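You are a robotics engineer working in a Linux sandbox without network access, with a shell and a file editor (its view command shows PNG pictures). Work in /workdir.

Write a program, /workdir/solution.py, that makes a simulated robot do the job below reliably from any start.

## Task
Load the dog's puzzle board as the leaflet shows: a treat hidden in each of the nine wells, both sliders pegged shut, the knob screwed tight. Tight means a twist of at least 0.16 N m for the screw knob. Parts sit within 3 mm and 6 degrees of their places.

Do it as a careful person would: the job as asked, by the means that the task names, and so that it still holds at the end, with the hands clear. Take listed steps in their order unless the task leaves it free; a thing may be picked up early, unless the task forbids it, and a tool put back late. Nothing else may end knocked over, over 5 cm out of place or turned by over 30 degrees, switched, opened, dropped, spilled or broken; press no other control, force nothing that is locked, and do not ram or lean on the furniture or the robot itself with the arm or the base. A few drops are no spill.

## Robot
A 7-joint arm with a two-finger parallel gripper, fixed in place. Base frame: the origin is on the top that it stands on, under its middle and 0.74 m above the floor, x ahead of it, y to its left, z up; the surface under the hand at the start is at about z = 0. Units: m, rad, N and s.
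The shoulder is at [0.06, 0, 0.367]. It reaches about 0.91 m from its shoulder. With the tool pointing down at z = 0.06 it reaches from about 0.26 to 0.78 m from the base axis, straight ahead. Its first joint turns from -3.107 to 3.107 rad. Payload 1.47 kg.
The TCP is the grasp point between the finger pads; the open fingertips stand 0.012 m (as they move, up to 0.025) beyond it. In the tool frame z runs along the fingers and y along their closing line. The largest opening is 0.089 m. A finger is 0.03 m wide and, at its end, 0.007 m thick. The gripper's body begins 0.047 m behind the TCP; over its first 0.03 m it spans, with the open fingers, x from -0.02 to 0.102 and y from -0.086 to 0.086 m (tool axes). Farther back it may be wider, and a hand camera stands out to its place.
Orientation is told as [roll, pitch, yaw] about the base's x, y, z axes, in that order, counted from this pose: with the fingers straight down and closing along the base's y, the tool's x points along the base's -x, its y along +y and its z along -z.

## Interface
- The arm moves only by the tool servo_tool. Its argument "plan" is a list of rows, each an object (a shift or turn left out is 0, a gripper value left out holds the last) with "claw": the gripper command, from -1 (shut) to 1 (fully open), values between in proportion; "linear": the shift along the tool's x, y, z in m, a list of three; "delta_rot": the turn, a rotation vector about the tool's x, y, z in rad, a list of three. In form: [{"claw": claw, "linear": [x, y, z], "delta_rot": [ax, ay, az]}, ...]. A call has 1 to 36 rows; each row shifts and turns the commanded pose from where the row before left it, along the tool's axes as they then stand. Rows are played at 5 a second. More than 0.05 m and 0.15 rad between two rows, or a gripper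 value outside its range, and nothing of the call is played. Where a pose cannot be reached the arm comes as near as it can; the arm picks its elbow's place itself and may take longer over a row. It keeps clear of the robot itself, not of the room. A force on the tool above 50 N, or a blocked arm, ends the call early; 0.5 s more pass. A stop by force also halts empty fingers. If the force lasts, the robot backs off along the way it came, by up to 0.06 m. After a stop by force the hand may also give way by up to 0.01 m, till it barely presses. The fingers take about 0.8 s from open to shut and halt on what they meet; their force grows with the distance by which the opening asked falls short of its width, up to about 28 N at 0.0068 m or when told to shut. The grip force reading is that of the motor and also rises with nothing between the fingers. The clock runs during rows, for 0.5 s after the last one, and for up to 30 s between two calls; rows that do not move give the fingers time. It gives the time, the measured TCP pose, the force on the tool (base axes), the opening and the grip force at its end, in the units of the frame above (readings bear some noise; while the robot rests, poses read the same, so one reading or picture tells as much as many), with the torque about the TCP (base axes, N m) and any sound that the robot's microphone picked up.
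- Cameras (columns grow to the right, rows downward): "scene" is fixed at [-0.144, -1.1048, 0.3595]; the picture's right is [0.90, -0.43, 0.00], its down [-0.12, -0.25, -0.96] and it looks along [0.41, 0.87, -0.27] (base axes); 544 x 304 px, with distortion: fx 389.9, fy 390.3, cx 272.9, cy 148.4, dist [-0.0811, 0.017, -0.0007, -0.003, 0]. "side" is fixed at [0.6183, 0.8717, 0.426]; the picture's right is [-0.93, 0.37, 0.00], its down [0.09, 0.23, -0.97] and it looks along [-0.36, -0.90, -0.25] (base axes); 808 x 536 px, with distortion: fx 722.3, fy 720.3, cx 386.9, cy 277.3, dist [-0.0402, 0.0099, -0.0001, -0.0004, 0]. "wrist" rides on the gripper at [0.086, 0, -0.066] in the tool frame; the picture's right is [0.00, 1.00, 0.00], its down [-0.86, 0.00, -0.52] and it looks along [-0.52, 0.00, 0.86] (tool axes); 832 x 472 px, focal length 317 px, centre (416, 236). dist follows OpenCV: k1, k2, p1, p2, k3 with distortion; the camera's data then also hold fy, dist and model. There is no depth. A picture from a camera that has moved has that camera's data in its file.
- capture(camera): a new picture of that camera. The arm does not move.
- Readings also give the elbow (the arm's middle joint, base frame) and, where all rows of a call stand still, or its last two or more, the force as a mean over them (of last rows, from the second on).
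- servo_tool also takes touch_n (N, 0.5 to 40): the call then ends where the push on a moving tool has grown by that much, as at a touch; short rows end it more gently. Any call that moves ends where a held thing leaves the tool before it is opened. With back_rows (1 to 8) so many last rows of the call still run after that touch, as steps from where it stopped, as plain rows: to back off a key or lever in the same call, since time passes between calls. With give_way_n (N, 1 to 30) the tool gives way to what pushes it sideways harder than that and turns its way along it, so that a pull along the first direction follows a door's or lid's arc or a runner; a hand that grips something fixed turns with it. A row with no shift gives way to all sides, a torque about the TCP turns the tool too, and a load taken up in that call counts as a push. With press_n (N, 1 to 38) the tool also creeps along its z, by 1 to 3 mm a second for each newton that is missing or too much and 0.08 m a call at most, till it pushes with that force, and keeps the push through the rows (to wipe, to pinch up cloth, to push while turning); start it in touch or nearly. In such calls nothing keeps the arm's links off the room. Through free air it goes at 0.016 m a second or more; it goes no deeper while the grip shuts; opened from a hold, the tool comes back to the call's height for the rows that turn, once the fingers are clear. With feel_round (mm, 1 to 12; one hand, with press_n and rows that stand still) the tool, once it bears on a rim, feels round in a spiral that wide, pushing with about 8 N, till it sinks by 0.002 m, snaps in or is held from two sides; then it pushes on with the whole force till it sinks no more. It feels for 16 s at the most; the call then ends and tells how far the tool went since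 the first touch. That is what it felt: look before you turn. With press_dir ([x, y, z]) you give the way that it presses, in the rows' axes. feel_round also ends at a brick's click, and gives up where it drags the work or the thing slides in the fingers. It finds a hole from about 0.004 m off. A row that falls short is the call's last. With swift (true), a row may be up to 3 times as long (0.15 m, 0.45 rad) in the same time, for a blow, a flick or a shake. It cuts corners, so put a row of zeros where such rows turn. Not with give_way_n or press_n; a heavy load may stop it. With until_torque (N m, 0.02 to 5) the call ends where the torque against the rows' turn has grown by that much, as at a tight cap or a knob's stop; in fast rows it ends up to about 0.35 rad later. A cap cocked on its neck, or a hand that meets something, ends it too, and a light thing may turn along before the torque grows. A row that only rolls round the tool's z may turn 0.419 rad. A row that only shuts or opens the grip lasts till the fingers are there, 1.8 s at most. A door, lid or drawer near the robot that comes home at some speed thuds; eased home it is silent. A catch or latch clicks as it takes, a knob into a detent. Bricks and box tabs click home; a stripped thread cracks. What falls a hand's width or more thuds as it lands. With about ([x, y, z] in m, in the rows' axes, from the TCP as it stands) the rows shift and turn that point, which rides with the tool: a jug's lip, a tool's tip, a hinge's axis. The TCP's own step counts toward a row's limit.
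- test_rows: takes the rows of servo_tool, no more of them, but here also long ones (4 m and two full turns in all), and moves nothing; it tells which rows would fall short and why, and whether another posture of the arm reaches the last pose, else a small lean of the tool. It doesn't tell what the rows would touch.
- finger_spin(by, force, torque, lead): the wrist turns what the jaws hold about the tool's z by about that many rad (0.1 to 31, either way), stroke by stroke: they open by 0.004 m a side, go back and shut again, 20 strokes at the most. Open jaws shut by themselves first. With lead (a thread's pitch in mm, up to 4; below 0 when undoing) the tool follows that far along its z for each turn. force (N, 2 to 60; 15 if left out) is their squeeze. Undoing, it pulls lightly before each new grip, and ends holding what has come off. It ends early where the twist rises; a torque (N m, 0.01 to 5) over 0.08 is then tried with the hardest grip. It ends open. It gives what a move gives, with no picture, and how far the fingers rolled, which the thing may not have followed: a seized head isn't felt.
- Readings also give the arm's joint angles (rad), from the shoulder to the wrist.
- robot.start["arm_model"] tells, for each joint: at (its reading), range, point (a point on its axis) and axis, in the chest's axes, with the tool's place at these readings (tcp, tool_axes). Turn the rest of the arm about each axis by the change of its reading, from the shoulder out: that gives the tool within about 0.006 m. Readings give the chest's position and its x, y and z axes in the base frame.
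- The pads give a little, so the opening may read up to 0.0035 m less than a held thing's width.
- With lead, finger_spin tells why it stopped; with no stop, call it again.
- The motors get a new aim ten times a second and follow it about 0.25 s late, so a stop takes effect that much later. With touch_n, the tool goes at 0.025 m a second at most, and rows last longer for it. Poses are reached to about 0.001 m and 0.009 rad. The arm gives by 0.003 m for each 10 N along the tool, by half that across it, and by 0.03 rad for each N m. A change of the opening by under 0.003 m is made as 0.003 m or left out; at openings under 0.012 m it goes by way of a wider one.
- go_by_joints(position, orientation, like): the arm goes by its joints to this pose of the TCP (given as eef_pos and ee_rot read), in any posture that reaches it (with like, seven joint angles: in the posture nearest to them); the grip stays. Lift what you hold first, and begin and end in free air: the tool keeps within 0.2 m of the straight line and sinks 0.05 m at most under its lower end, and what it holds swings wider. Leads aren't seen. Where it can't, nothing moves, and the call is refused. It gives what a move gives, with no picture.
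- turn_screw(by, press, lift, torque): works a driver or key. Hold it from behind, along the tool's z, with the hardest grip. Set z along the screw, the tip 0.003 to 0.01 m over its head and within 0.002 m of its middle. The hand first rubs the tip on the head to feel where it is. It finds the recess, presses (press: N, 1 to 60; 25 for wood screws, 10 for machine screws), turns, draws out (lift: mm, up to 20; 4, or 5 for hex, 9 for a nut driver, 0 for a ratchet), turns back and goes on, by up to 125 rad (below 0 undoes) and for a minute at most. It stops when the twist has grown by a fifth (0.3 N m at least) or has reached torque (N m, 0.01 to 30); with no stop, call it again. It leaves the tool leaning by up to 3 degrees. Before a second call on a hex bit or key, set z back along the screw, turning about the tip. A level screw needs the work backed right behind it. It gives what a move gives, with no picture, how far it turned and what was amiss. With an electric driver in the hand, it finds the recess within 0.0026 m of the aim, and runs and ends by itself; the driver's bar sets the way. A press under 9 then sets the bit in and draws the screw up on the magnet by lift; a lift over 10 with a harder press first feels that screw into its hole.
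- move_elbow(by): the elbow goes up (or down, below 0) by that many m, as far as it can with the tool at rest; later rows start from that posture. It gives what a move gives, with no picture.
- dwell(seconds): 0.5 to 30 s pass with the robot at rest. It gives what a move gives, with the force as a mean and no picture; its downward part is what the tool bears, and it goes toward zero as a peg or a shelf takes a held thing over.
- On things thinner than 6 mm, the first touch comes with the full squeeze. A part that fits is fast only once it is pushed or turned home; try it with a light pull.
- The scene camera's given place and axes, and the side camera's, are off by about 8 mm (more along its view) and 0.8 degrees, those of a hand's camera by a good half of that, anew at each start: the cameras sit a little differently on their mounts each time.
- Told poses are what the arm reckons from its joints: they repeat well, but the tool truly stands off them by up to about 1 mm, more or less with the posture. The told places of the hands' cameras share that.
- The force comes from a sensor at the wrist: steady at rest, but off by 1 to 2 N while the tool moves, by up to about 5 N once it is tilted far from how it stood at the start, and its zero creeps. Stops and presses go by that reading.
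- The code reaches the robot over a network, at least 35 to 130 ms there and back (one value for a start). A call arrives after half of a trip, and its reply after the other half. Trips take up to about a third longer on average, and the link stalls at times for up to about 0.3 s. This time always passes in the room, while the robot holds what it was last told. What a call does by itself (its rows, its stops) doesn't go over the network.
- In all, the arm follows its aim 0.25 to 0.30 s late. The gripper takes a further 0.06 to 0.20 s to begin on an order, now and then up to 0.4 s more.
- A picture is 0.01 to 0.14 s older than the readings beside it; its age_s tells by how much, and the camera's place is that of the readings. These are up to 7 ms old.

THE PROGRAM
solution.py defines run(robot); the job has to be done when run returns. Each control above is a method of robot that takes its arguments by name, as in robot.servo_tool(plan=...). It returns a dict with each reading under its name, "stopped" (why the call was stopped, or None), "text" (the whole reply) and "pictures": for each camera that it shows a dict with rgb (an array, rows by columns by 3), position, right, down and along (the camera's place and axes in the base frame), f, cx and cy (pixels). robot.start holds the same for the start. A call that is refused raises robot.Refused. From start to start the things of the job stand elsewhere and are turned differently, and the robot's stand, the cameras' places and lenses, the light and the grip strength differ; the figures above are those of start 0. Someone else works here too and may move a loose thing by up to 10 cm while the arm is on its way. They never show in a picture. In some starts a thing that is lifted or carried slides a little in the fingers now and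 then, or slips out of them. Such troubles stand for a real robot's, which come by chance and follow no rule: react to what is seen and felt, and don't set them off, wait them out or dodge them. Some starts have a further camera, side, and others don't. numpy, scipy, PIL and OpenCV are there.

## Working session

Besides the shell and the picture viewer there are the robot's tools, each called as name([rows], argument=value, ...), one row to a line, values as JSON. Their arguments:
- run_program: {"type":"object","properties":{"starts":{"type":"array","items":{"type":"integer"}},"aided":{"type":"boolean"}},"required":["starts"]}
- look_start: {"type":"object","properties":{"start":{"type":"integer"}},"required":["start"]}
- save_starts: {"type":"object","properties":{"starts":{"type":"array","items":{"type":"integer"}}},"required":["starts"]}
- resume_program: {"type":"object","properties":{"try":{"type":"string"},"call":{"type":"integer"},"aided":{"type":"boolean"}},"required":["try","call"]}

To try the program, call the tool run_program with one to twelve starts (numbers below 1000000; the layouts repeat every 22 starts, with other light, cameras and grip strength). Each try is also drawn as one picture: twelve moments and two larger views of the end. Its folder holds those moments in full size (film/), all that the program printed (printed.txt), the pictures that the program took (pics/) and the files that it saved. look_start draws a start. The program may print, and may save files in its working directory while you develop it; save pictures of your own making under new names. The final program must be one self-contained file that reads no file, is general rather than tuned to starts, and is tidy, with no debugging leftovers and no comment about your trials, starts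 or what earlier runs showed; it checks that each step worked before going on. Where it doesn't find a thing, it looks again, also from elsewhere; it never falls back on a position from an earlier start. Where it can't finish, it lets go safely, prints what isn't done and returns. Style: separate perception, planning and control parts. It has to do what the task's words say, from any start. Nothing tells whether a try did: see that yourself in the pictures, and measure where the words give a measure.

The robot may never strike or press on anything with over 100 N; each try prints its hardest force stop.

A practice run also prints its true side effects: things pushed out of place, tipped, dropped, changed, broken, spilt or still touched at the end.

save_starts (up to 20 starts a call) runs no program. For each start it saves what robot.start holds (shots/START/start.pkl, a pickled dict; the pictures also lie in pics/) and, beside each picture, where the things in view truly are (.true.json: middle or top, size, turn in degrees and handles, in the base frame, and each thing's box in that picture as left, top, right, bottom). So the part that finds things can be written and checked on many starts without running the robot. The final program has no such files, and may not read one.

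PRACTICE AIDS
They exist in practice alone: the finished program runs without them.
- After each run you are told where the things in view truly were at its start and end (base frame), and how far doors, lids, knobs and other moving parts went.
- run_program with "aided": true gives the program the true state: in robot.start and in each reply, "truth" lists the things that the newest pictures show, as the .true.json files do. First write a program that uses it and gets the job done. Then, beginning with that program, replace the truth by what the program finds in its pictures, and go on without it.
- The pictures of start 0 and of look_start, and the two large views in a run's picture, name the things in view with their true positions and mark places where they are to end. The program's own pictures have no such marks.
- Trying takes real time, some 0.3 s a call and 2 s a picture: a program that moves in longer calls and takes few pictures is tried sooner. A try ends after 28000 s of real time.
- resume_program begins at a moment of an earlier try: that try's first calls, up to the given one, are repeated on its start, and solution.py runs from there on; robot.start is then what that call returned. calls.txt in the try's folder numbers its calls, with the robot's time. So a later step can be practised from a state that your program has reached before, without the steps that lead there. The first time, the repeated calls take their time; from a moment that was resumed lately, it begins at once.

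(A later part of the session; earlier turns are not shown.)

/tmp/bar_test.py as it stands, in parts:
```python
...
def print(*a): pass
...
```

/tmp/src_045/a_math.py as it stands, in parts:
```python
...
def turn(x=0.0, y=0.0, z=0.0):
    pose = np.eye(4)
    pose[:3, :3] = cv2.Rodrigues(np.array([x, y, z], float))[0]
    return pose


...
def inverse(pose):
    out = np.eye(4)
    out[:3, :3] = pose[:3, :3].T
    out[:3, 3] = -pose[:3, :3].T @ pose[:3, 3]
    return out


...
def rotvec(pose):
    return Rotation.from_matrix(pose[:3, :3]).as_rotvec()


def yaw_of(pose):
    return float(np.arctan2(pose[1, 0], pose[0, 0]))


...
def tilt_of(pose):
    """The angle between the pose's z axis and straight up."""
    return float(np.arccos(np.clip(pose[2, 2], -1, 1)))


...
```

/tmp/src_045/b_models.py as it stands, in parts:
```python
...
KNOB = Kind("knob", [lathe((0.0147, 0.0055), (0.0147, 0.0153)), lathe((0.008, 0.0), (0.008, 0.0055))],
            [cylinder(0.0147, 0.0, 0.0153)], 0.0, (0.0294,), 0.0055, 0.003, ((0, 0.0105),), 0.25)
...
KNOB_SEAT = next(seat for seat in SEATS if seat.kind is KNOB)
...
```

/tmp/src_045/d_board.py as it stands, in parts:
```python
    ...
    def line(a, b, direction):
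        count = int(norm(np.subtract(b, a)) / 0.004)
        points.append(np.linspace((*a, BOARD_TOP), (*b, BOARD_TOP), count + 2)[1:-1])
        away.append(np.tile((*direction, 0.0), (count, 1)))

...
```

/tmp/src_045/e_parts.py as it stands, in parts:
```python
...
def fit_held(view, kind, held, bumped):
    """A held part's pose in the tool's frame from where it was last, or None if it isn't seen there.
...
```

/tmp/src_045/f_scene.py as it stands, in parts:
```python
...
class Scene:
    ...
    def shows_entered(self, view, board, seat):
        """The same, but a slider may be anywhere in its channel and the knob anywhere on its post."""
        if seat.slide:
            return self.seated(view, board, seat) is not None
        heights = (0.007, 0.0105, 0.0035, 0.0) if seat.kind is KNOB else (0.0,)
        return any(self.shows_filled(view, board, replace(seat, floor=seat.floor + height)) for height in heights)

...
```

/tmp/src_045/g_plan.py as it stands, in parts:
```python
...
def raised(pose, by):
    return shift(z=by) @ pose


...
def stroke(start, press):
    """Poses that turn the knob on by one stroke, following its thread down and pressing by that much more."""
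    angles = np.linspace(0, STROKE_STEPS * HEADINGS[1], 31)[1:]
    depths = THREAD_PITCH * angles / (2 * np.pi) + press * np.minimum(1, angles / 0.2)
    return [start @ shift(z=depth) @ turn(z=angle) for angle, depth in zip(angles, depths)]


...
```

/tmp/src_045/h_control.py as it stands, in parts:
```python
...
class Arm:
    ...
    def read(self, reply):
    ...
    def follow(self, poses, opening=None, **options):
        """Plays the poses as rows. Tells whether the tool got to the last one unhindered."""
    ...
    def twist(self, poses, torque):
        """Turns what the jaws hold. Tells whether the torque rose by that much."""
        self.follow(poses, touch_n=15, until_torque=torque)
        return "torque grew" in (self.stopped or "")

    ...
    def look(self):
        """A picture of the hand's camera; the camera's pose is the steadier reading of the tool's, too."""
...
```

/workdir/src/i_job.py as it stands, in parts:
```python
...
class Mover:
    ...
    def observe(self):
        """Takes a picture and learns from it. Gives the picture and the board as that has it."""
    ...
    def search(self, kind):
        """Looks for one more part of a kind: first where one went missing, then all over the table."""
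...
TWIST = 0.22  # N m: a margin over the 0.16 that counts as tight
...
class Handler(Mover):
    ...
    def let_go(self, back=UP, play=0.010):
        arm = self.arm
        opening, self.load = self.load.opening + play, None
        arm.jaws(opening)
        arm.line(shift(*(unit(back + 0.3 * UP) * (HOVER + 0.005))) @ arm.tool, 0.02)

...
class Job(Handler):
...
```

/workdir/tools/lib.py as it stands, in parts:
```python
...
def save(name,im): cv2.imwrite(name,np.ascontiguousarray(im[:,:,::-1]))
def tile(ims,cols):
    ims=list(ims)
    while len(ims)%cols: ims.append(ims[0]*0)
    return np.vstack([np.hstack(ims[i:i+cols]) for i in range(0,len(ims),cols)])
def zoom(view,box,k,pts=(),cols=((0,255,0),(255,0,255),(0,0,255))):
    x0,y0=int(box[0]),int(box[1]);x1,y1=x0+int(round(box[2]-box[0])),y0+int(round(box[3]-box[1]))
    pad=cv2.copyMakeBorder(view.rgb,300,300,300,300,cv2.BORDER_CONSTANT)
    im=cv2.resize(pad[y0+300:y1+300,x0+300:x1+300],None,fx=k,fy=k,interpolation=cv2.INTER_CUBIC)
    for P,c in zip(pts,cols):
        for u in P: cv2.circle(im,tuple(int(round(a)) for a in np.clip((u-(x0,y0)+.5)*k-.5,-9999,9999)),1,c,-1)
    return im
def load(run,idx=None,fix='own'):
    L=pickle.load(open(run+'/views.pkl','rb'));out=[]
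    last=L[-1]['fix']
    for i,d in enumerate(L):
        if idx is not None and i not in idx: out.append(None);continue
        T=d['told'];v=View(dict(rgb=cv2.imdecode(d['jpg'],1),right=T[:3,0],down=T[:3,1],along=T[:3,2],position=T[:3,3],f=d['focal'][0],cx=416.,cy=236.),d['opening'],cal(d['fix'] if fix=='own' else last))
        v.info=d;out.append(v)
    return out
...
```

View /tmp/a.png

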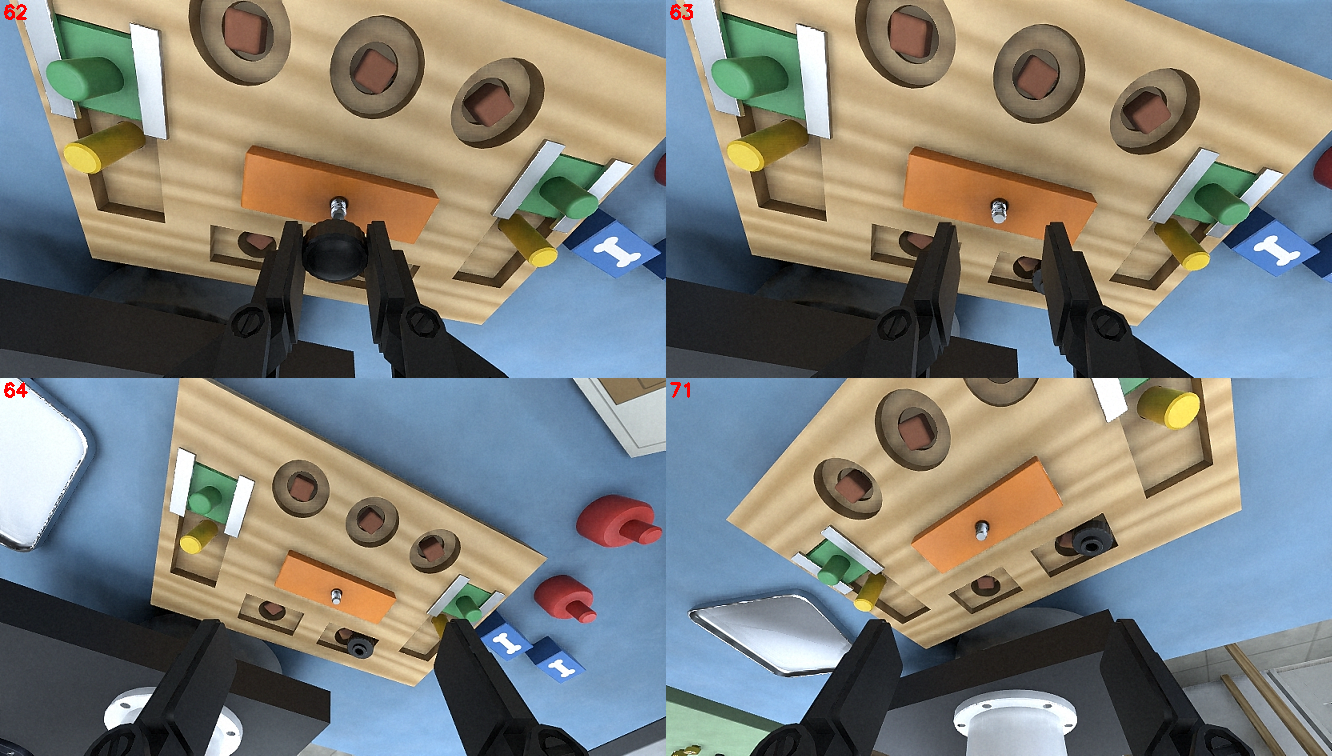

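```bash
cd /workdir && cat > dev.py <<'EOF'
_RESUME=['046_start2041']
def _run(robot):
    job=Job(robot); arm=job.arm
    def show(t):
        r=arm.reply; _b.print(t, np.round(np.array(r['eef_pos'])*1e3,1), r['contact_force'], r.get('mean force'), r['wrist_torque'], r['opening'], (r['stopped'] or '')[:40])
    show('start')
    for k in range(4):
        arm.read(robot.dwell(seconds=0.5)); show('dwell')
    r=robot.capture(camera='wrist'); v=arm.look()
    _b.print([t for t in robot.truth if 'knob' in t['name'] or 'board' in t['name'] or 'bar' in t['name']])
    held=fit_held(v,KNOB,job.load.held,True); _b.print(job.load.held[:3,3]*1e3, None if held is None else (held[:3,3]*1e3, np.degrees(tilt_of(turn(x=np.pi)@held))))
    robot.capture(camera='scene')
    arm.line(raised(arm.tool,0.006),0.002); show('up')
    arm.read(robot.dwell(seconds=0.5)); show('dwell')
    arm.look()
EOF
grep -n "^39[4-8]" runs/046_start2041/calls.txt | cut -c1-100
```

```text
394:394 556.1 s servo_tool
395:395 556.9 s servo_tool
396:396 559.0 s servo_tool
397:397 559.9 s servo_tool
398:398 560.7 s servo_tool
```

resume_program(try="046_start2041", call=396, aided=true)

```text
start 2041: the program ran to its end; ended at 567 s after 10 calls; force stops 0; side effects: dp knob is still touched; picture: runs/047_start2041/film.png
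truly, at the start (base frame, m): puzzle board middle [0.252, -0.075, 0.031], turned -84.0 degrees; liver treat middle [0.177, 0.316, 0.012], turned -119.0 degrees; liver treat middle [0.163, 0.273, 0.012], turned -102.0 degrees; liver treat middle [0.148, 0.229, 0.012], turned -108.0 degrees; liver treat middle [0.221, 0.302, 0.012], turned -114.0 degrees; liver treat middle [0.206, 0.258, 0.012], turned -97.0 degrees; liver treat middle [0.192, 0.215, 0.012], turned -103.0 degrees; liver treat middle [0.264, 0.287, 0.012], turned -109.0 degrees; liver treat middle [0.25, 0.244, 0.012], turned -115.0 degrees; liver treat middle [0.235, 0.2, 0.012], turned -98.0 degrees; cover cup middle [0.422, -0.271, 0.024], turned -10.0 degrees; cover cup middle [0.342, -0.309, 0.024], turned 10.0 degrees; cover cup middle [0.458, -0.393, 0.024], turned 15.0 degrees; bone block middle [0.267, -0.297, 0.013], turned -101.0 degrees; bone block middle [0.27, -0.394, 0.013], turned -98.0 degrees; slider lid middle [0.163, -0.293, 0.016], turned -86.0 degrees
truly, at the end (base frame, m): puzzle board middle [0.25, -0.075, 0.031], turned -86.0 degrees; liver treat middle [0.245, -0.039, 0.026], turned 170.0 degrees; liver treat middle [0.289, -0.2, 0.016], turned 95.0 degrees; liver treat middle [0.32, -0.135, 0.029], turned 154.0 degrees; liver treat middle [0.272, 0.053, 0.016], turned -162.0 degrees; liver treat middle [0.185, -0.124, 0.018], turned 139.0 degrees; liver treat middle [0.312, -0.007, 0.029], turned -176.0 degrees; liver treat middle [0.18, -0.035, 0.018], turned 154.0 degrees; liver treat middle [0.249, -0.112, 0.026], turned 154.0 degrees; liver treat middle [0.316, -0.071, 0.029], turned 168.0 degrees; cover cup middle [0.422, -0.271, 0.024], turned -10.0 degrees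; cover cup middle [0.342, -0.309, 0.024], turned 10.0 degrees; cover cup middle [0.458, -0.393, 0.024], turned 15.0 degrees; bone block middle [0.267, -0.297, 0.013], turned -101.0 degrees; bone block middle [0.27, -0.394, 0.013], turned -98.0 degrees; slider lid middle [0.273, 0.053, 0.043], turned 4.0 degrees
start [245.6 -75.6  86.4] [-5.7, 0.7, 8.9] None [0.02, 0.14, 0.03] 0.0293 stopped in row 7: the force on the tool 
dwell [245.8 -75.5  86.1] [1.0, 1.4, -12.0] [-0.96, 1.52, -4.7] [-0.09, 0.13, 0.04] 0.0293 
dwell [245.9 -76.   85.7] [0.8, 1.0, -12.5] [-0.78, 1.11, -7.58] [-0.1, 0.12, 0.04] 0.0293 
dwell [245.9 -76.   85.7] [0.2, 0.6, -13.0] [-0.59, 0.82, -9.15] [-0.05, 0.15, 0.03] 0.0293 
dwell [245.9 -76.   85.7] [-0.5, 0.6, -12.8] [-0.51, 0.76, -8.79] [-0.1, 0.06, 0.04] 0.0293 
[{'name': 'puzzle board', 'centre': [0.251, -0.075, 0.031], 'size': [0.32, 0.21, 0.062], 'yaw': -86.0, 'tilt': 0, 'foot_top_z': [0.0, 0.062]}]
[ 0.415 -0.318 30.055] (array([-0.711, -0.341, 29.761]), np.float64(0.030131826688218323))
up [247.  -76.4  92.9] [-0.1, 0.6, 0.8] None [-0.09, 0.0, 0.03] 0.0293 
dwell [246.9 -76.2  92.8] [-0.1, 0.7, 0.7] [-0.02, 0.75, 0.83] [-0.1, -0.01, 0.02] 0.0293 
real 26 cpu 0
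```

```bash
cd /workdir && cat > dev.py <<'EOF'
_RESUME=['046_start2041']
def _run(robot):
    job=Job(robot); arm=job.arm
    def show(t):
        r=arm.reply; _b.print(t, np.round(np.array(r['eef_pos'])*1e3,1), r['contact_force'], r.get('mean force'), r['opening'], (r['stopped'] or '')[:40])
    first=arm.tool
    for dz in (-0.5,-1,-1.5,-2,-2.5,-3):
        arm.follow([raised(first,dz*1e-3)]); arm.read(robot.dwell(seconds=0.5)); show(dz)
    arm.follow([raised(first,-0.002)]); s=arm.tool
    arm.twist(stroke(s,0.0003),TWIST); show('twist %.2f'%rotvec(inverse(s)@arm.tool)[2])
    s=arm.tool
    for dz in (0,0.5,1,1.5,2,2.5,3):
        arm.follow([raised(s,dz*1e-3)]); arm.read(robot.dwell(seconds=0.5)); show(dz)
EOF
cat > /tmp/ks.py <<'EOF'
import glob,re
for run in sorted(glob.glob('/workdir/runs/04[1456]_start*')):
    L=open(run+'/trace.txt').read().split('\n')
    idx=[i for i,l in enumerate(L) if "'until_torque'" in l and "'plan': 30" in l]
    if not idx: continue
    i=idx[0];down=[l for l in L[i-3:i] if ' down ' in l]
    g=lambda l,k:re.search(k+r': (\[[^\]]*\])',l).group(1)
    calls=[l for l in L[i:i+8] if 'servo_tool' in l][:4]
    st=lambda l:(re.search(r'stopped in row (\d+)',l) or [0,'-'])[1]
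    z=lambda l:eval(g(l,'eef_pos'))[2]*1e3
    z0=z([l for l in L[i-3:i] if 'servo_tool' in l][-1])
    print(run[-13:].replace('_start',' '),down[-1].split('down')[1][:42] if down else '', '| twist',st(calls[0]),'%.1f'%(z(calls[0])-z0),eval(g(calls[0],'contact_force'))[2],'| pulls',st(calls[1]),st(calls[3]),'q4/6',eval(g(calls[0],'joint angles'))[3::2])
EOF
python3 /tmp/ks.py
```

```text
041 2000  [-0.561 -0.372  0.404] True [ 0.5  0.8 -7 | twist - -0.4 2.6 | pulls 3 1 q4/6 [3.126, 0.22]
041 2009  [0.557 0.163 0.701] True [0.4 0.9 0.3] | twist - -0.4 0.1 | pulls 7 6 q4/6 [2.384, 0.422]
041 2010  [-0.794 -0.044  0.721] True [-0.2  0.3 -0 | twist - -0.3 0.4 | pulls 4 4 q4/6 [3.037, 0.161]
044 2011  [-0.383 -0.037  0.213] False [-1.  -0.6   | twist - -0.4 3.0 | pulls 8 5 q4/6 [2.41, 0.398]
044 2012  [-0.372  0.068  0.619] True [ 1.4  0.6 -1 | twist - -0.3 0.1 | pulls 4 6 q4/6 [3.068, 0.143]
044 2013  [-0.853  0.287  0.179] True [-0.7 -0.1  0 | twist - -0.1 2.2 | pulls 3 6 q4/6 [3.007, 0.159]
044 2014  [-0.196  0.738  0.257] True [ 0.   0.2 -1 | twist - -0.3 0.1 | pulls 4 6 q4/6 [2.806, 0.222]
044 2015  [-0.979 -0.108  0.711] True [-1.3 -0.5  0 | twist 6 -0.4 0.0 | pulls - - q4/6 [3.105, 0.143]
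044 2016  [-0.202  0.376  0.457] True [-0.1  0.3  0 | twist - -0.5 0.0 | pulls 6 5 q4/6 [2.382, 0.408]
044 2017  [-0.901  0.046 -0.629] True [-0.2  0.5  0 | twist - -0.1 -2.4 | pulls 4 5 q4/6 [2.873, 0.19]
044 2019  [-0.562  0.473  0.262] True [-3.6 -0.8  3 | twist - -0.4 2.0 | pulls 2 1 q4/6 [3.135, 0.173]
044 2020  [-0.773  0.374 -0.46 ] True [-2.4  0.3  1 | twist - -0.4 0.7 | pulls 5 5 q4/6 [2.859, 0.199]
044 2021  [-1.216  0.181  0.196] True [-0.4  0.3 -0 | twist - -0.3 0.0 | pulls 4 6 q4/6 [2.88, 0.194]
044 2031  [ 0.167 -0.474  0.105] True [ 0.7 -0.1 -0 | twist - -0.4 -0.3 | pulls 6 6 q4/6 [2.388, 0.419]
045 2011  [ 0.239 -0.024 -0.159] True [ 0.7 -0.4  0 | twist - -0.6 -0.6 | pulls 4 5 q4/6 [2.435, 0.358]
045 2013  [-0.402  0.325 -0.149] True [-0.6  0.4  1 | twist - -0.6 2.0 | pulls 2 5 q4/6 [3.004, 0.152]
045 2018  [-0.186  0.319  0.521] True [-0.7 -0.2  0 | twist - -0.3 0.2 | pulls 4 5 q4/6 [2.817, 0.22]
045 2031  [-0.401 -0.246  0.309] False [-1.6  3.3   | twist - -0.5 2.3 | pulls 8 6 q4/6 [2.395, 0.396]
045 2032  [-0.23   0.286  0.335] True [-0.3  0.2  0 | twist - -0.2 2.2 | pulls 4 4 q4/6 [3.035, 0.15]
045 2033  [-0.23  -0.203  0.667] True [-0.4 -0.4  0 | twist - -0.3 1.6 | pulls 6 8 q4/6 [2.405, 0.403]
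045 2034  [-0.962  0.252  0.572] True [ 0.5  0.6 -1 | twist - -0.3 -0.2 | pulls 4 5 q4/6 [3.07, 0.141]
045 2035  [-0.342 -0.115  0.148] True [ 0.1  0.2 -1 | twist - -0.2 -0.2 | pulls 1 3 q4/6 [3.004, 0.147]
045 2036  [-0.291  0.357  0.221] True [-0.6 -0.3  0 | twist - -0.6 -0.2 | pulls 4 5 q4/6 [2.8, 0.22]
045 2037  [-0.261  0.115  0.256] True [-1.2  0.5  0 | twist - -0.4 -0.4 | pulls 4 5 q4/6 [3.101, 0.134]
045 2038  [-0.129 -0.006  0.25 ] False [-0.2  0.1   | twist - -0.3 6.3 | pulls 9 6 q4/6 [2.389, 0.391]
045 2039  [-0.666  0.368  0.222] True [ 0.5 -0.3 -0 | twist - -0.4 -0.6 | pulls 6 5 q4/6 [2.871, 0.19]
046 2040  [-0.459 -0.463  0.018] False [-1.   0.9   | twist - -0.5 8.1 | pulls 9 6 q4/6 [2.813, 0.216]
046 2041  [-1.296  0.23   0.124] True [-5.7  0.7  8 | twist 2 -0.6 -9.1 | pulls 1 1 q4/6 [3.108, 0.206]
046 2042  [-0.244  0.34   0.386] True [-0.2  0.3  0 | twist - -0.3 0.5 | pulls 4 6 q4/6 [2.861, 0.201]
046 2043  [0.095 0.027 0.466] True [ 0.  -0.8  1.2] | twist - -0.3 1.4 | pulls 6 5 q4/6 [2.885, 0.182]
046 2044  [-1.062  0.464  0.122] True [-1.1 -1.5 -0 | twist - -0.4 0.0 | pulls 4 1 q4/6 [3.129, 0.202]
046 2045  [-0.266  0.061  0.466] True [ 0.2 -0.2  0 | twist - -0.3 0.1 | pulls 5 6 q4/6 [2.915, 0.18]
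046 2046  [-0.093  0.157  0.295] True [-0.1 -1.2 -2 | twist - -0.3 0.9 | pulls 4 5 q4/6 [2.894, 0.19]
046 2047  [-0.608 -0.437  0.947] True [ 0.6  0.1 -1 | twist - -0.5 0.6 | pulls 4 6 q4/6 [2.997, 0.161]
046 2048  [-0.271  0.322  0.056] True [-0.2  0.1  0 | twist - -0.5 1.3 | pulls 5 5 q4/6 [2.784, 0.241]
046 2049  [0.156 0.652 0.343] True [-0.2  0.   0.9] | twist - -0.3 0.3 | pulls 5 6 q4/6 [2.875, 0.192]
046 2050  [-0.26   0.112  0.625] True [-0.4 -0.2  1 | twist - -0.6 1.7 | pulls 6 5 q4/6 [3.103, 0.14]
046 2051  [-0.003  0.165  0.784] True [0.1 0.2 1.5] | twist - -0.3 1.7 | pulls 4 3 q4/6 [3.131, 0.134]
```

resume_program(try="046_start2041", call=396, aided=true)

```text
start 2041: the program ran to its end; ended at 589 s after 28 calls; force stops 0; side effects: dp knob is still touched; picture: runs/048_start2041/film.png
truly, at the start (base frame, m): puzzle board middle [0.252, -0.075, 0.031], turned -84.0 degrees; liver treat middle [0.177, 0.316, 0.012], turned -119.0 degrees; liver treat middle [0.163, 0.273, 0.012], turned -102.0 degrees; liver treat middle [0.148, 0.229, 0.012], turned -108.0 degrees; liver treat middle [0.221, 0.302, 0.012], turned -114.0 degrees; liver treat middle [0.206, 0.258, 0.012], turned -97.0 degrees; liver treat middle [0.192, 0.215, 0.012], turned -103.0 degrees; liver treat middle [0.264, 0.287, 0.012], turned -109.0 degrees; liver treat middle [0.25, 0.244, 0.012], turned -115.0 degrees; liver treat middle [0.235, 0.2, 0.012], turned -98.0 degrees; cover cup middle [0.422, -0.271, 0.024], turned -10.0 degrees; cover cup middle [0.342, -0.309, 0.024], turned 10.0 degrees; cover cup middle [0.458, -0.393, 0.024], turned 15.0 degrees; bone block middle [0.267, -0.297, 0.013], turned -101.0 degrees; bone block middle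 [0.27, -0.394, 0.013], turned -98.0 degrees; slider lid middle [0.163, -0.293, 0.016], turned -86.0 degrees
truly, at the end (base frame, m): puzzle board middle [0.249, -0.075, 0.031], turned -87.0 degrees; liver treat middle [0.318, -0.136, 0.029], turned 154.0 degrees; liver treat middle [0.184, -0.124, 0.018], turned 139.0 degrees; liver treat middle [0.311, -0.008, 0.029], turned -177.0 degrees; liver treat middle [0.179, -0.034, 0.018], turned 153.0 degrees; liver treat middle [0.314, -0.071, 0.029], turned 168.0 degrees; cover cup middle [0.422, -0.271, 0.024], turned -10.0 degrees; cover cup middle [0.342, -0.309, 0.024], turned 10.0 degrees; cover cup middle [0.458, -0.393, 0.024], turned 15.0 degrees; bone block middle [0.267, -0.297, 0.013], turned -101.0 degrees; bone block middle [0.27, -0.394, 0.013], turned -98.0 degrees; slider lid middle [0.273, 0.053, 0.043], turned 3.0 degrees; locking peg middle [0.239, 0.051, 0.036], turned 91.0 degrees; slider lid middle [0.288, -0.199, 0.043], turned 3.0 degrees; locking peg middle [0.253, -0.201, 0.036], turned 53.0 degrees; swivel bar middle [0.245, -0.076, 0.043], turned 92.0 degrees
-0.5 [246.1 -76.   84.6] [0.0, 0.8, -13.8] [-0.71, 1.35, -6.19] 0.0289 
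-1 [245.5 -76.1  87.2] [-4.0, 0.7, 0.1] [-3.89, 0.74, -0.06] 0.0289 
-1.5 [245.4 -75.6  85.3] [-5.5, -1.0, 1.1] [-5.44, -0.97, 1.26] 0.0289 
-2 [245.4 -75.8  84.5] [-4.1, 0.4, 0.2] [-5.82, 0.37, 4.21] 0.0289 
-2.5 [246.  -75.5  83.5] [-5.9, -1.1, 2.0] [-7.11, -1.42, 4.8] 0.0289 
-3 [246.1 -75.6  83.5] [-5.1, 0.4, 1.8] [-5.37, 0.41, 3.32] 0.0289 
twist 0.49 [246.1 -75.1  82.3] [3.5, 0.6, -12.7] None 0.0289 stopped in row 11: the force on the tool
0 [245.4 -75.1  81.3] [-2.2, 0.6, -0.9] [-0.85, 0.93, -7.13] 0.0289 
0.5 [246.4 -75.8  84.8] [-2.9, 1.8, 2.1] [-2.91, 1.88, 1.94] 0.0289 
1 [246.3 -75.6  84.7] [-5.6, 0.6, 9.9] [-6.41, 0.42, 11.13] 0.0289 
1.5 [246.2 -75.6  84.5] [-7.6, 0.1, 13.3] [-6.59, 0.22, 11.3] 0.0289 
2 [246.  -75.4  84.3] [-8.1, -2.1, 12.1] [-7.5, -1.95, 11.45] 0.0289 
2.5 [246.1 -75.3  82.8] [-4.0, -2.4, 2.2] [-6.92, -1.91, 8.95] 0.0289 
3 [246.6 -73.8  85. ] [0.4, -1.3, 4.8] [0.35, -1.17, 5.19] 0.0289 
real 94 cpu 0
```

```bash
cd /workdir && cat > dev.py <<'EOF'
_RESUME=['046_start2041']
def _run(robot):
    job=Job(robot); arm=job.arm
    def show(t):
        r=arm.reply; _b.print(t, np.round(np.array(r['eef_pos'])*1e3,1), r['contact_force'], r.get('mean force'), r['opening'], (r['stopped'] or '')[:40])
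    s=arm.tool
    arm.follow(stroke(s,0.0007),touch_n=35,until_torque=TWIST); show('twist %.2f'%rotvec(inverse(s)@arm.tool)[2])
    arm.read(robot.dwell(seconds=0.5)); show('dwell')
    s=arm.tool
    for f in (4,6):
        arm.line(raised(s, 0.005), 0.0005, touch_n=f); show('pull')
        arm.follow([s]); show('back')
    job.let_go(); v,b=job.observe(); _b.print(job.scene.shows_entered(v,b,KNOB_SEAT), b[:3,3]*1e3, np.degrees(yaw_of(b)))
EOF
```

```text
(no output)
```

resume_program(try="046_start2041", call=396)

```text
start 2041: the program ran to its end; ended at 578 s after 9 calls; force stops 0; side effects: none; picture: runs/049_start2041/film.png
truly, at the start (base frame, m): puzzle board middle [0.252, -0.075, 0.031], turned -84.0 degrees; liver treat middle [0.177, 0.316, 0.012], turned -119.0 degrees; liver treat middle [0.163, 0.273, 0.012], turned -102.0 degrees; liver treat middle [0.148, 0.229, 0.012], turned -108.0 degrees; liver treat middle [0.221, 0.302, 0.012], turned -114.0 degrees; liver treat middle [0.206, 0.258, 0.012], turned -97.0 degrees; liver treat middle [0.192, 0.215, 0.012], turned -103.0 degrees; liver treat middle [0.264, 0.287, 0.012], turned -109.0 degrees; liver treat middle [0.25, 0.244, 0.012], turned -115.0 degrees; liver treat middle [0.235, 0.2, 0.012], turned -98.0 degrees; cover cup middle [0.422, -0.271, 0.024], turned -10.0 degrees; cover cup middle [0.342, -0.309, 0.024], turned 10.0 degrees; cover cup middle [0.458, -0.393, 0.024], turned 15.0 degrees; bone block middle [0.267, -0.297, 0.013], turned -101.0 degrees; bone block middle [0.27, -0.394, 0.013], turned -98.0 degrees; slider lid middle [0.163, -0.293, 0.016], turned -86.0 degrees
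truly, at the end (base frame, m): puzzle board middle [0.25, -0.077, 0.031], turned -93.0 degrees; liver treat middle [0.312, -0.145, 0.029], turned 147.0 degrees; liver treat middle [0.18, -0.118, 0.018], turned 132.0 degrees; liver treat middle [0.32, -0.017, 0.029], turned 177.0 degrees; liver treat middle [0.186, -0.029, 0.018], turned 147.0 degrees; liver treat middle [0.316, -0.08, 0.029], turned 162.0 degrees; cover cup middle [0.422, -0.271, 0.024], turned -10.0 degrees; cover cup middle [0.342, -0.309, 0.024], turned 10.0 degrees; cover cup middle [0.458, -0.393, 0.024], turned 15.0 degrees; bone block middle [0.267, -0.297, 0.013], turned -101.0 degrees; bone block middle [0.27, -0.394, 0.013], turned -98.0 degrees; slider lid middle [0.289, 0.047, 0.043], turned -3.0 degrees; locking peg middle [0.254, 0.049, 0.036], turned 85.0 degrees; slider lid middle [0.276, -0.204, 0.043], turned -3.0 degrees; locking peg middle [0.241, -0.203, 0.036], turned 47.0 degrees; swivel bar middle [0.247, -0.077, 0.043], turned 87.0 degrees
twist 1.57 [246.5 -76.1  83.7] [-0.2, 1.1, -12.9] None 0.0289 
dwell [246.4 -76.1  83.6] [0.1, 1.2, -13.1] [-0.06, 1.24, -13.06] 0.0289 
pull [245.9 -76.2  88.5] [0.1, 0.7, -13.8] None 0.0289 
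back [246.4 -75.8  84. ] [0.3, 0.7, -13.7] None 0.0289 
pull [246.8 -75.7  88.8] [-0.1, 0.7, -14.1] None 0.0289 
back [246.2 -76.5  83.6] [-3.2, -0.1, -4.3] None 0.0289 
True [249.928 -76.861   0.004] -93.13347810173941
real 45 cpu 0
```

```bash
cd /workdir && cat > /tmp/ks2.py <<'EOF'
import glob,re
for run in sorted(glob.glob('/workdir/runs/04[56]_start*')):
    L=open(run+'/trace.txt').read().split('\n')
    idx=[i for i,l in enumerate(L) if "'until_torque'" in l and "'plan': 30" in l]
    i=idx[0]
    g=lambda l,k:re.search(k+r': (\[[^\]]*\])',l).group(1)
    c=[l for l in L[i-4:i] if 'servo_tool' in l]
    held=[l for l in L[i-14:i] if 'held knob' in l]
    print(run[-4:],re.search(r"'plan': (\d+)",c[-1]).group(1),(re.search(r'stopped in row (\d+)',c[-1]) or [0,'-'])[1],eval(g(c[-2],'eef_pos'))[2],eval(g(c[-1],'eef_pos'))[2],g(c[-1],'contact_force'),c[-1].split('as was asked')[-1][60:200] if run[-4:] in('2041','2042') else '',held[-1].split('knob')[1][:34] if held else '')
EOF
python3 /tmp/ks2.py; python3 - <<'EOF'
exec(open('/workdir/tools/lib.py').read())
A=load('runs/047_start2041',[0,1]);B=load('runs/046_start2041',[62]);C=load('runs/049_start2041',[0])
ims=[zoom(v,(340,200,500,380),2.2) for v in (B[62],A[0],A[1],C[0])]
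save('/tmp/a.png',tile(ims,4))
EOF
```

```text
2011 7 7 0.0977 0.0877 [0.7, -0.4, 0.1]   0.45 0.56 [-0.491  0.911  1.558] 
2013 8 8 0.0976 0.0864 [-0.6, 0.4, 1.5]   0.17 0.74 [-0.508  0.068  0.469] 
2018 7 7 0.0975 0.0876 [-0.7, -0.2, 0.6]   0.0 0.93 [-0.282  0.195  0.285] [
2031 6 - 0.0914 0.0882 [-1.6, 3.3, 3.0]   0.0 0.98 [-0.209 -0.409  0.636] [
2032 7 7 0.0972 0.0875 [-0.3, 0.2, 0.5]   0.0 0.96 [-0.601  0.402  0.549] [
2033 7 7 0.0972 0.0877 [-0.4, -0.4, 0.8]  
2034 7 7 0.097 0.0872 [0.5, 0.6, -1.2]   0.0 0.92 [-0.361  0.163  0.611] [
2035 7 7 0.0967 0.0863 [0.1, 0.2, -1.1]   0.0 1.0 [-0.554 -0.112  0.292] [-
2036 7 7 0.0966 0.0859 [-0.6, -0.3, 0.5]   0.0 0.97 [-0.596 -0.313  0.502] [
2037 7 7 0.0978 0.088 [-1.2, 0.5, 0.5]   0.0 0.73 [-0.444  0.029  0.448] [
2038 5 - 0.0898 0.0871 [-0.2, 0.1, 3.0]   0.0 0.92 [-0.478 -0.026  0.235] [
2039 7 7 0.0969 0.0863 [0.5, -0.3, -0.8]   0.0 0.97 [-0.462  0.397  0.535] [
2040 5 - 0.0893 0.0864 [-1.0, 0.9, 2.6]   0.0 0.98 [-0.662 -0.077  0.173] [
2041 7 7 0.0969 0.0864 [-5.7, 0.7, 8.9] g as the tool got  0.0 0.85 [-0.556 -0.318  0.309] [
2042 7 7 0.0974 0.0876 [-0.2, 0.3, 0.3] g as the tool got  0.0 1.0 [-0.334 -0.025  0.489] [-
2043 7 7 0.097 0.0875 [0.0, -0.8, 1.2]   0.0 0.98 [-1.046  0.397  0.509] [
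2044 6 6 0.0906 0.0874 [-1.1, -1.5, -0.8]   0.0 0.9 [-0.649 -0.032 -0.025] [ 
2045 8 8 0.0983 0.0876 [0.2, -0.2, 0.2]   0.0 0.75 [0.234 0.42  0.665] [-0.
2046 7 7 0.0979 0.088 [-0.1, -1.2, -2.5]   0.0 0.9 [-0.481  0.412  0.623] [-
2047 8 8 0.0981 0.0878 [0.6, 0.1, -1.3]   0.0 1.0 [-0.637  0.085  0.547] [-
2048 5 5 0.0933 0.0905 [-0.2, 0.1, 0.4]   0.0 1.0 [-0.776 -0.004  0.342] [-
2049 7 7 0.0974 0.087 [-0.2, 0.0, 0.9]   0.0 1.0 [-0.277 -0.257  0.589] [-
2050 6 5 0.0906 0.0878 [-0.4, -0.2, 1.6]   0.0 0.9 [-0.17  -0.055  0.501] [-
2051 7 7 0.0972 0.0875 [0.1, 0.2, 1.5]   0.0 0.93 [-0.057 -0.038  0.677] [
```

View /tmp/a.png

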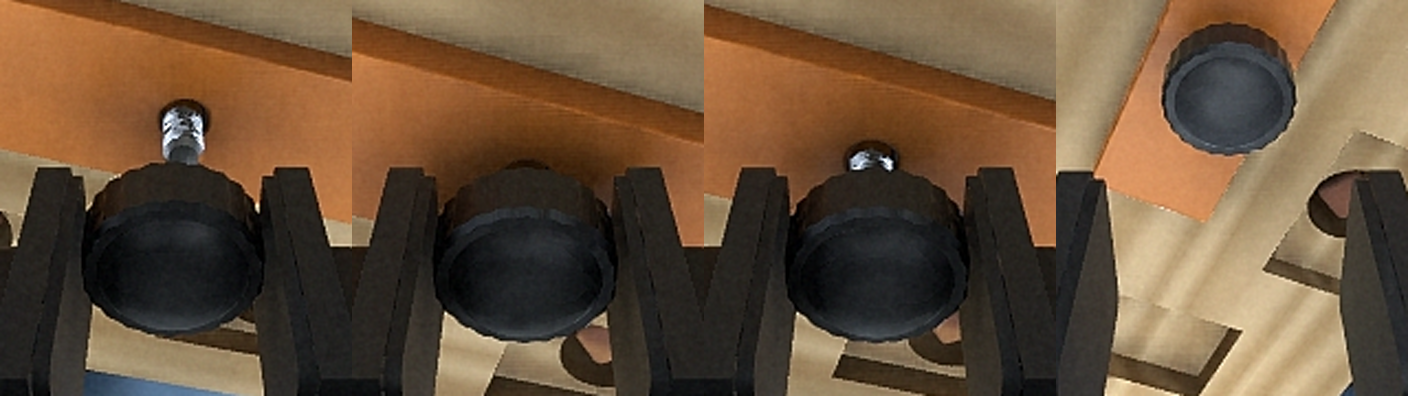

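```bash
cd /workdir && cat dev.py && grep -n "def start_thread" -B2 -A110 src/i_job.py
```

```text
_RESUME=['046_start2041']
def _run(robot):
    job=Job(robot); arm=job.arm
    def show(t):
        r=arm.reply; _b.print(t, np.round(np.array(r['eef_pos'])*1e3,1), r['contact_force'], r.get('mean force'), r['opening'], (r['stopped'] or '')[:40])
    s=arm.tool
    arm.follow(stroke(s,0.0007),touch_n=35,until_torque=TWIST); show('twist %.2f'%rotvec(inverse(s)@arm.tool)[2])
    arm.read(robot.dwell(seconds=0.5)); show('dwell')
    s=arm.tool
    for f in (4,6):
        arm.line(raised(s, 0.005), 0.0005, touch_n=f); show('pull')
        arm.follow([s]); show('back')
    job.let_go(); v,b=job.observe(); _b.print(job.scene.shows_entered(v,b,KNOB_SEAT), b[:3,3]*1e3, np.degrees(yaw_of(b)))
499-        self.withdraw("the slider didn't run shut")
500-
501:    def start_thread(self):
502-        """Turns the knob under a light press until two pulls show that its thread has caught."""
503-        arm = self.arm
504-        first = arm.tool
505-        for press in (0.0007, 0.0012, 0.0017):
506-            arm.twist(stroke(first, press), TWIST)
507-            self.check_load()
508-            seated = arm.tool
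509-            if all(self.bears_pull(seated, force) for force in (4, 6)):
510-                return
511-            arm.line(raised(first, 0.002), 0.002)
512-            arm.line(first, 0.001, touch_n=5)
513-        self.withdraw("the knob's thread didn't catch")
514-
515-    def bears_pull(self, seated, force):
516-        """Whether the load stays down when it is pulled up with this force. If so, the hand is back where it was."""
517-        arm = self.arm
518-        arm.line(raised(seated, 0.005), 0.0005, touch_n=force)
519-        print('  thread', (arm.tool - seated)[:3, 3] * 1e3, arm.stopped and arm.stopped[:70])  #DBG
520-        if not arm.stopped or arm.tool[2, 3] > seated[2, 3] + 0.0025:
521-            return False
522-        arm.follow([seated])
523-        return True
524-
525-    def screw_down(self):
526-        """Turns the knob stroke by stroke until it bears the twist. Tells whether it does; None if it isn't there."""
527-        arm, width = self.arm, KNOB.widths[0]
528-        grip = raised(grip_pose(KNOB, 0.0) @ shift(z=-tip_reach(width)), 0.001)
529-        _, entry = self.aim_at(KNOB_SEAT, Load(KNOB, inverse(grip), width))
530-        start = entry @ shift(z=KNOB_SEAT.floor) @ grip
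531-        arm.jaws(width + JAW_PLAY)
532-        arm.line(raised(start, 0.018), 0.01)
533-        tight = None
534-        if arm.line(start, 0.003, touch_n=6):
535-            tight = self.make_strokes(start, width)
536-        arm.line(raised(arm.tool, HOVER), 0.02)
537-        return tight
538-
539-    def make_strokes(self, start, width):
540-        """The knob is tight once it has stopped one stroke and, in a new grip, a slow turn right at its beginning.
541-
542-        Strokes that a sideways force stops show that the hand is off the knob's axis; a few of them end the attempt.
543-        """
544-        arm, posture, resisted, hindered = self.arm, self.arm.posture, False, 0
545-        for _ in range(STROKES):
546-            arm.hop(start, posture)
547-            arm.settle(start)
548-            arm.jaws(0.0)
549-            if abs(arm.opening - width) > 0.004:
550-                arm.jaws(width + JAW_PLAY)
551-                return None
552-            gripped = arm.tool
553-            poses = [gripped @ turn(z=0.01 * k) for k in range(1, 16)] if resisted else stroke(gripped, 0.0003)
554-            again, resisted = resisted, arm.twist(poses, TWIST)
555-            print('  stroke', (gripped - start)[:3, 3] * 1e3, (arm.tool - start)[:3, 3] * 1e3, round(rotvec(inverse(gripped) @ arm.tool)[2], 3), arm.force, arm.reply['wrist_torque'], arm.reply['joint angles'], arm.stopped and arm.stopped[:50])  #DBG
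556-            hindered += bool(arm.stopped) and not resisted
557-            arm.jaws(width + JAW_PLAY)
558-            if resisted and again:
559-                return True
560-            if hindered > 2:
561-                break
562-        return False
563-
564-
565-# =============================================================================
566-# The job
567-# =============================================================================
568-
569-ATTEMPTS = 16  # for each step
570-VAIN_SEARCHES = 3  # of the whole table, in all
571-FAILED_FITS = (ValueError, cv2.error)  # what a fit to a useless picture may raise
572-
573-
574-class Job(Handler):
575-    def __init__(self, robot):
576-        super().__init__(robot)
577-        self.shut, self.trims, self.tight = [], Counter(), False
578-        self.misplaced = None  # after the last look: the locked parts that aren't in their places
579-
580-    def grips(self, kind, plan):
581-        """The grips that plan finds on the loose things of a kind; things and grips that have failed come later."""
582-        def rank(grip):
583-            return grip.cost + 2 * grip.thing.misses + 3 * (grip.thing.sightings < 2) - 10 * grip.thing.stray
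584-
585-        found = []
586-        for thing in self.scene.parts(kind):
587-            grips = plan(thing)
588-            first = thing.misses % max(len(grips), 1)
589-            found += (grips[first:] + grips[:first])[:4]
590-        return sorted(found, key=rank)
591-
592-    def fetch(self, seat):
593-        """Takes a part for a seat. One that can't go there in one grip is set down on the table instead."""
594-        scene, kind = self.scene, seat.kind
595-        strays = [thing for thing in scene.parts(kind) if thing.stray]
596-
597-        def direct(thing):
598-            usable = tilt_of(thing.pose) < 0.1 and (thing.stray or not strays)
599-            return grips_for(thing, seat, scene.board, scene.obstacles(thing)) if usable else []
600-
601-        def by_table(thing):
602-            return regrips_for(thing, scene.obstacles(thing, carved=True)) if thing.stray or not strays else []
603-
604-        if not self.take(self.grips(kind, direct)):
605-            if not self.take(self.grips(kind, by_table)):
606-                self.make_way(min(strays or scene.parts(kind), key=lambda thing: thing.misses))
607-            self.set_down()
608-
609-    def make_way(self, thing):
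610-        """For a thing that no grip gets at: first takes a new look at it, the next time takes a neighbour away."""
611-        scene = self.scene
```

```bash
cd /workdir && cat src/h_control.py
```

```text
# =============================================================================
# Control: the arm, the jaws and the hand's camera
# =============================================================================

class Arm:
    """Turns poses into the robot's rows and keeps its latest readings."""

    def __init__(self, robot):
        self.robot = robot
        self.joints = Joints(robot.start)
        self.calibration = Calibration()
        self.bias = np.zeros(3)
        self.read(robot.start)

    def read(self, reply):
        self.reply = reply
        self.tool = shift(*(reply["eef_pos"] + self.bias))
        self.tool[:3, :3] = Rotation.from_euler("xyz", reply["ee_rot"]).as_matrix() @ np.diag([-1.0, 1.0, -1.0])
        self.posture = np.array(reply["joint angles"], float)
        self.opening = reply["opening"]
        self.force = np.array(reply["contact_force"], float)  #DBG
        self.stopped = reply["stopped"]

    def rows(self, poses):
        steps = [inverse(a) @ b for a, b in zip([self.tool] + poses, poses)]
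        return [{"linear": step[:3, 3].tolist(), "delta_rot": rotvec(step).tolist()} for step in steps]

    def can_follow(self, poses):
        stride = int(np.ceil(len(poses) / 36))
        return "every row is in reach" in self.robot.test_rows(plan=self.rows(poses[::-stride][::-1]))["text"]

    def follow(self, poses, opening=None, **options):
        """Plays the poses as rows. Tells whether the tool got to the last one unhindered."""
        poses = [pose for a, b in zip([self.tool] + poses, poses) for pose in straight(a, b, 0.047, 0.143, even_shares)]
        for first in range(0, len(poses), 36):
            part = poses[first:first + 36]
            plan = self.rows(part)
            if opening is not None:
                plan[0]["claw"] = float(np.clip(2 * opening / FULL_OPENING - 1, -1, 1))
            self.read(self.robot.servo_tool(plan=plan, **options))
            error = inverse(part[-1]) @ self.tool
            if self.stopped or norm(error[:3, 3]) > 0.007 or norm(rotvec(error)) > 0.03:
                return False
        return True

    def line(self, goal, step=0.04, **options):
        return self.follow(straight(self.tool, goal, step), **options)

    def settle(self, goal):
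        """Goes to a nearby pose and takes out what the joints' play leaves over."""
        self.line(goal, 0.02)
        for _ in range(2):
            if gap(goal, self.tool) > 0.0005:
                self.follow([goal])

    def jaws(self, opening):
        self.follow([self.tool], opening)

    def twist(self, poses, torque):
        """Turns what the jaws hold. Tells whether the torque rose by that much."""
        self.follow(poses, touch_n=15, until_torque=torque)
        return "torque grew" in (self.stopped or "")

    def go_by_joints(self, goal, like):
        angles = Rotation.from_matrix(goal[:3, :3] @ np.diag([-1.0, 1.0, -1.0])).as_euler("xyz")
        self.read(self.robot.go_by_joints(position=goal[:3, 3].tolist(), orientation=angles.tolist(), like=list(like)))

    def swing_elbow(self, postures, leeway):
        """Goes through postures that have the tool where it is, in hops in which it strays no farther than leeway."""
        place = self.tool
        while postures:
            within = itertools.takewhile(lambda posture: self.joints.wander(self.posture, posture) < leeway, postures)
            hop = max(1, len(list(within)))
            if not self.hop(place, postures[hop - 1]):
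                return
            postures = postures[hop:]

    def hop(self, goal, posture):
        """Goes by the joints, if the robot will. Tells whether it got there."""
        try:
            self.go_by_joints(goal, posture.tolist())
        except self.robot.Refused:
            return False
        return not self.stopped

    def change_posture(self, goal):
        """Goes to the goal by the joints, ending with the elbow up and the last joint near its middle."""
        self.go_by_joints(goal, self.joints.easiest(goal).tolist())

    def look(self):
        """A picture of the hand's camera; the camera's pose is the steadier reading of the tool's, too."""
        reply = self.robot.capture(camera="wrist")
        self.opening = reply.get("opening", self.opening)
        view = View(reply["pictures"]["wrist"], self.opening, self.calibration)
        self.bias = view.tool[:3, 3] - self.reply["eef_pos"]
        self.tool = view.tool
        return view
```

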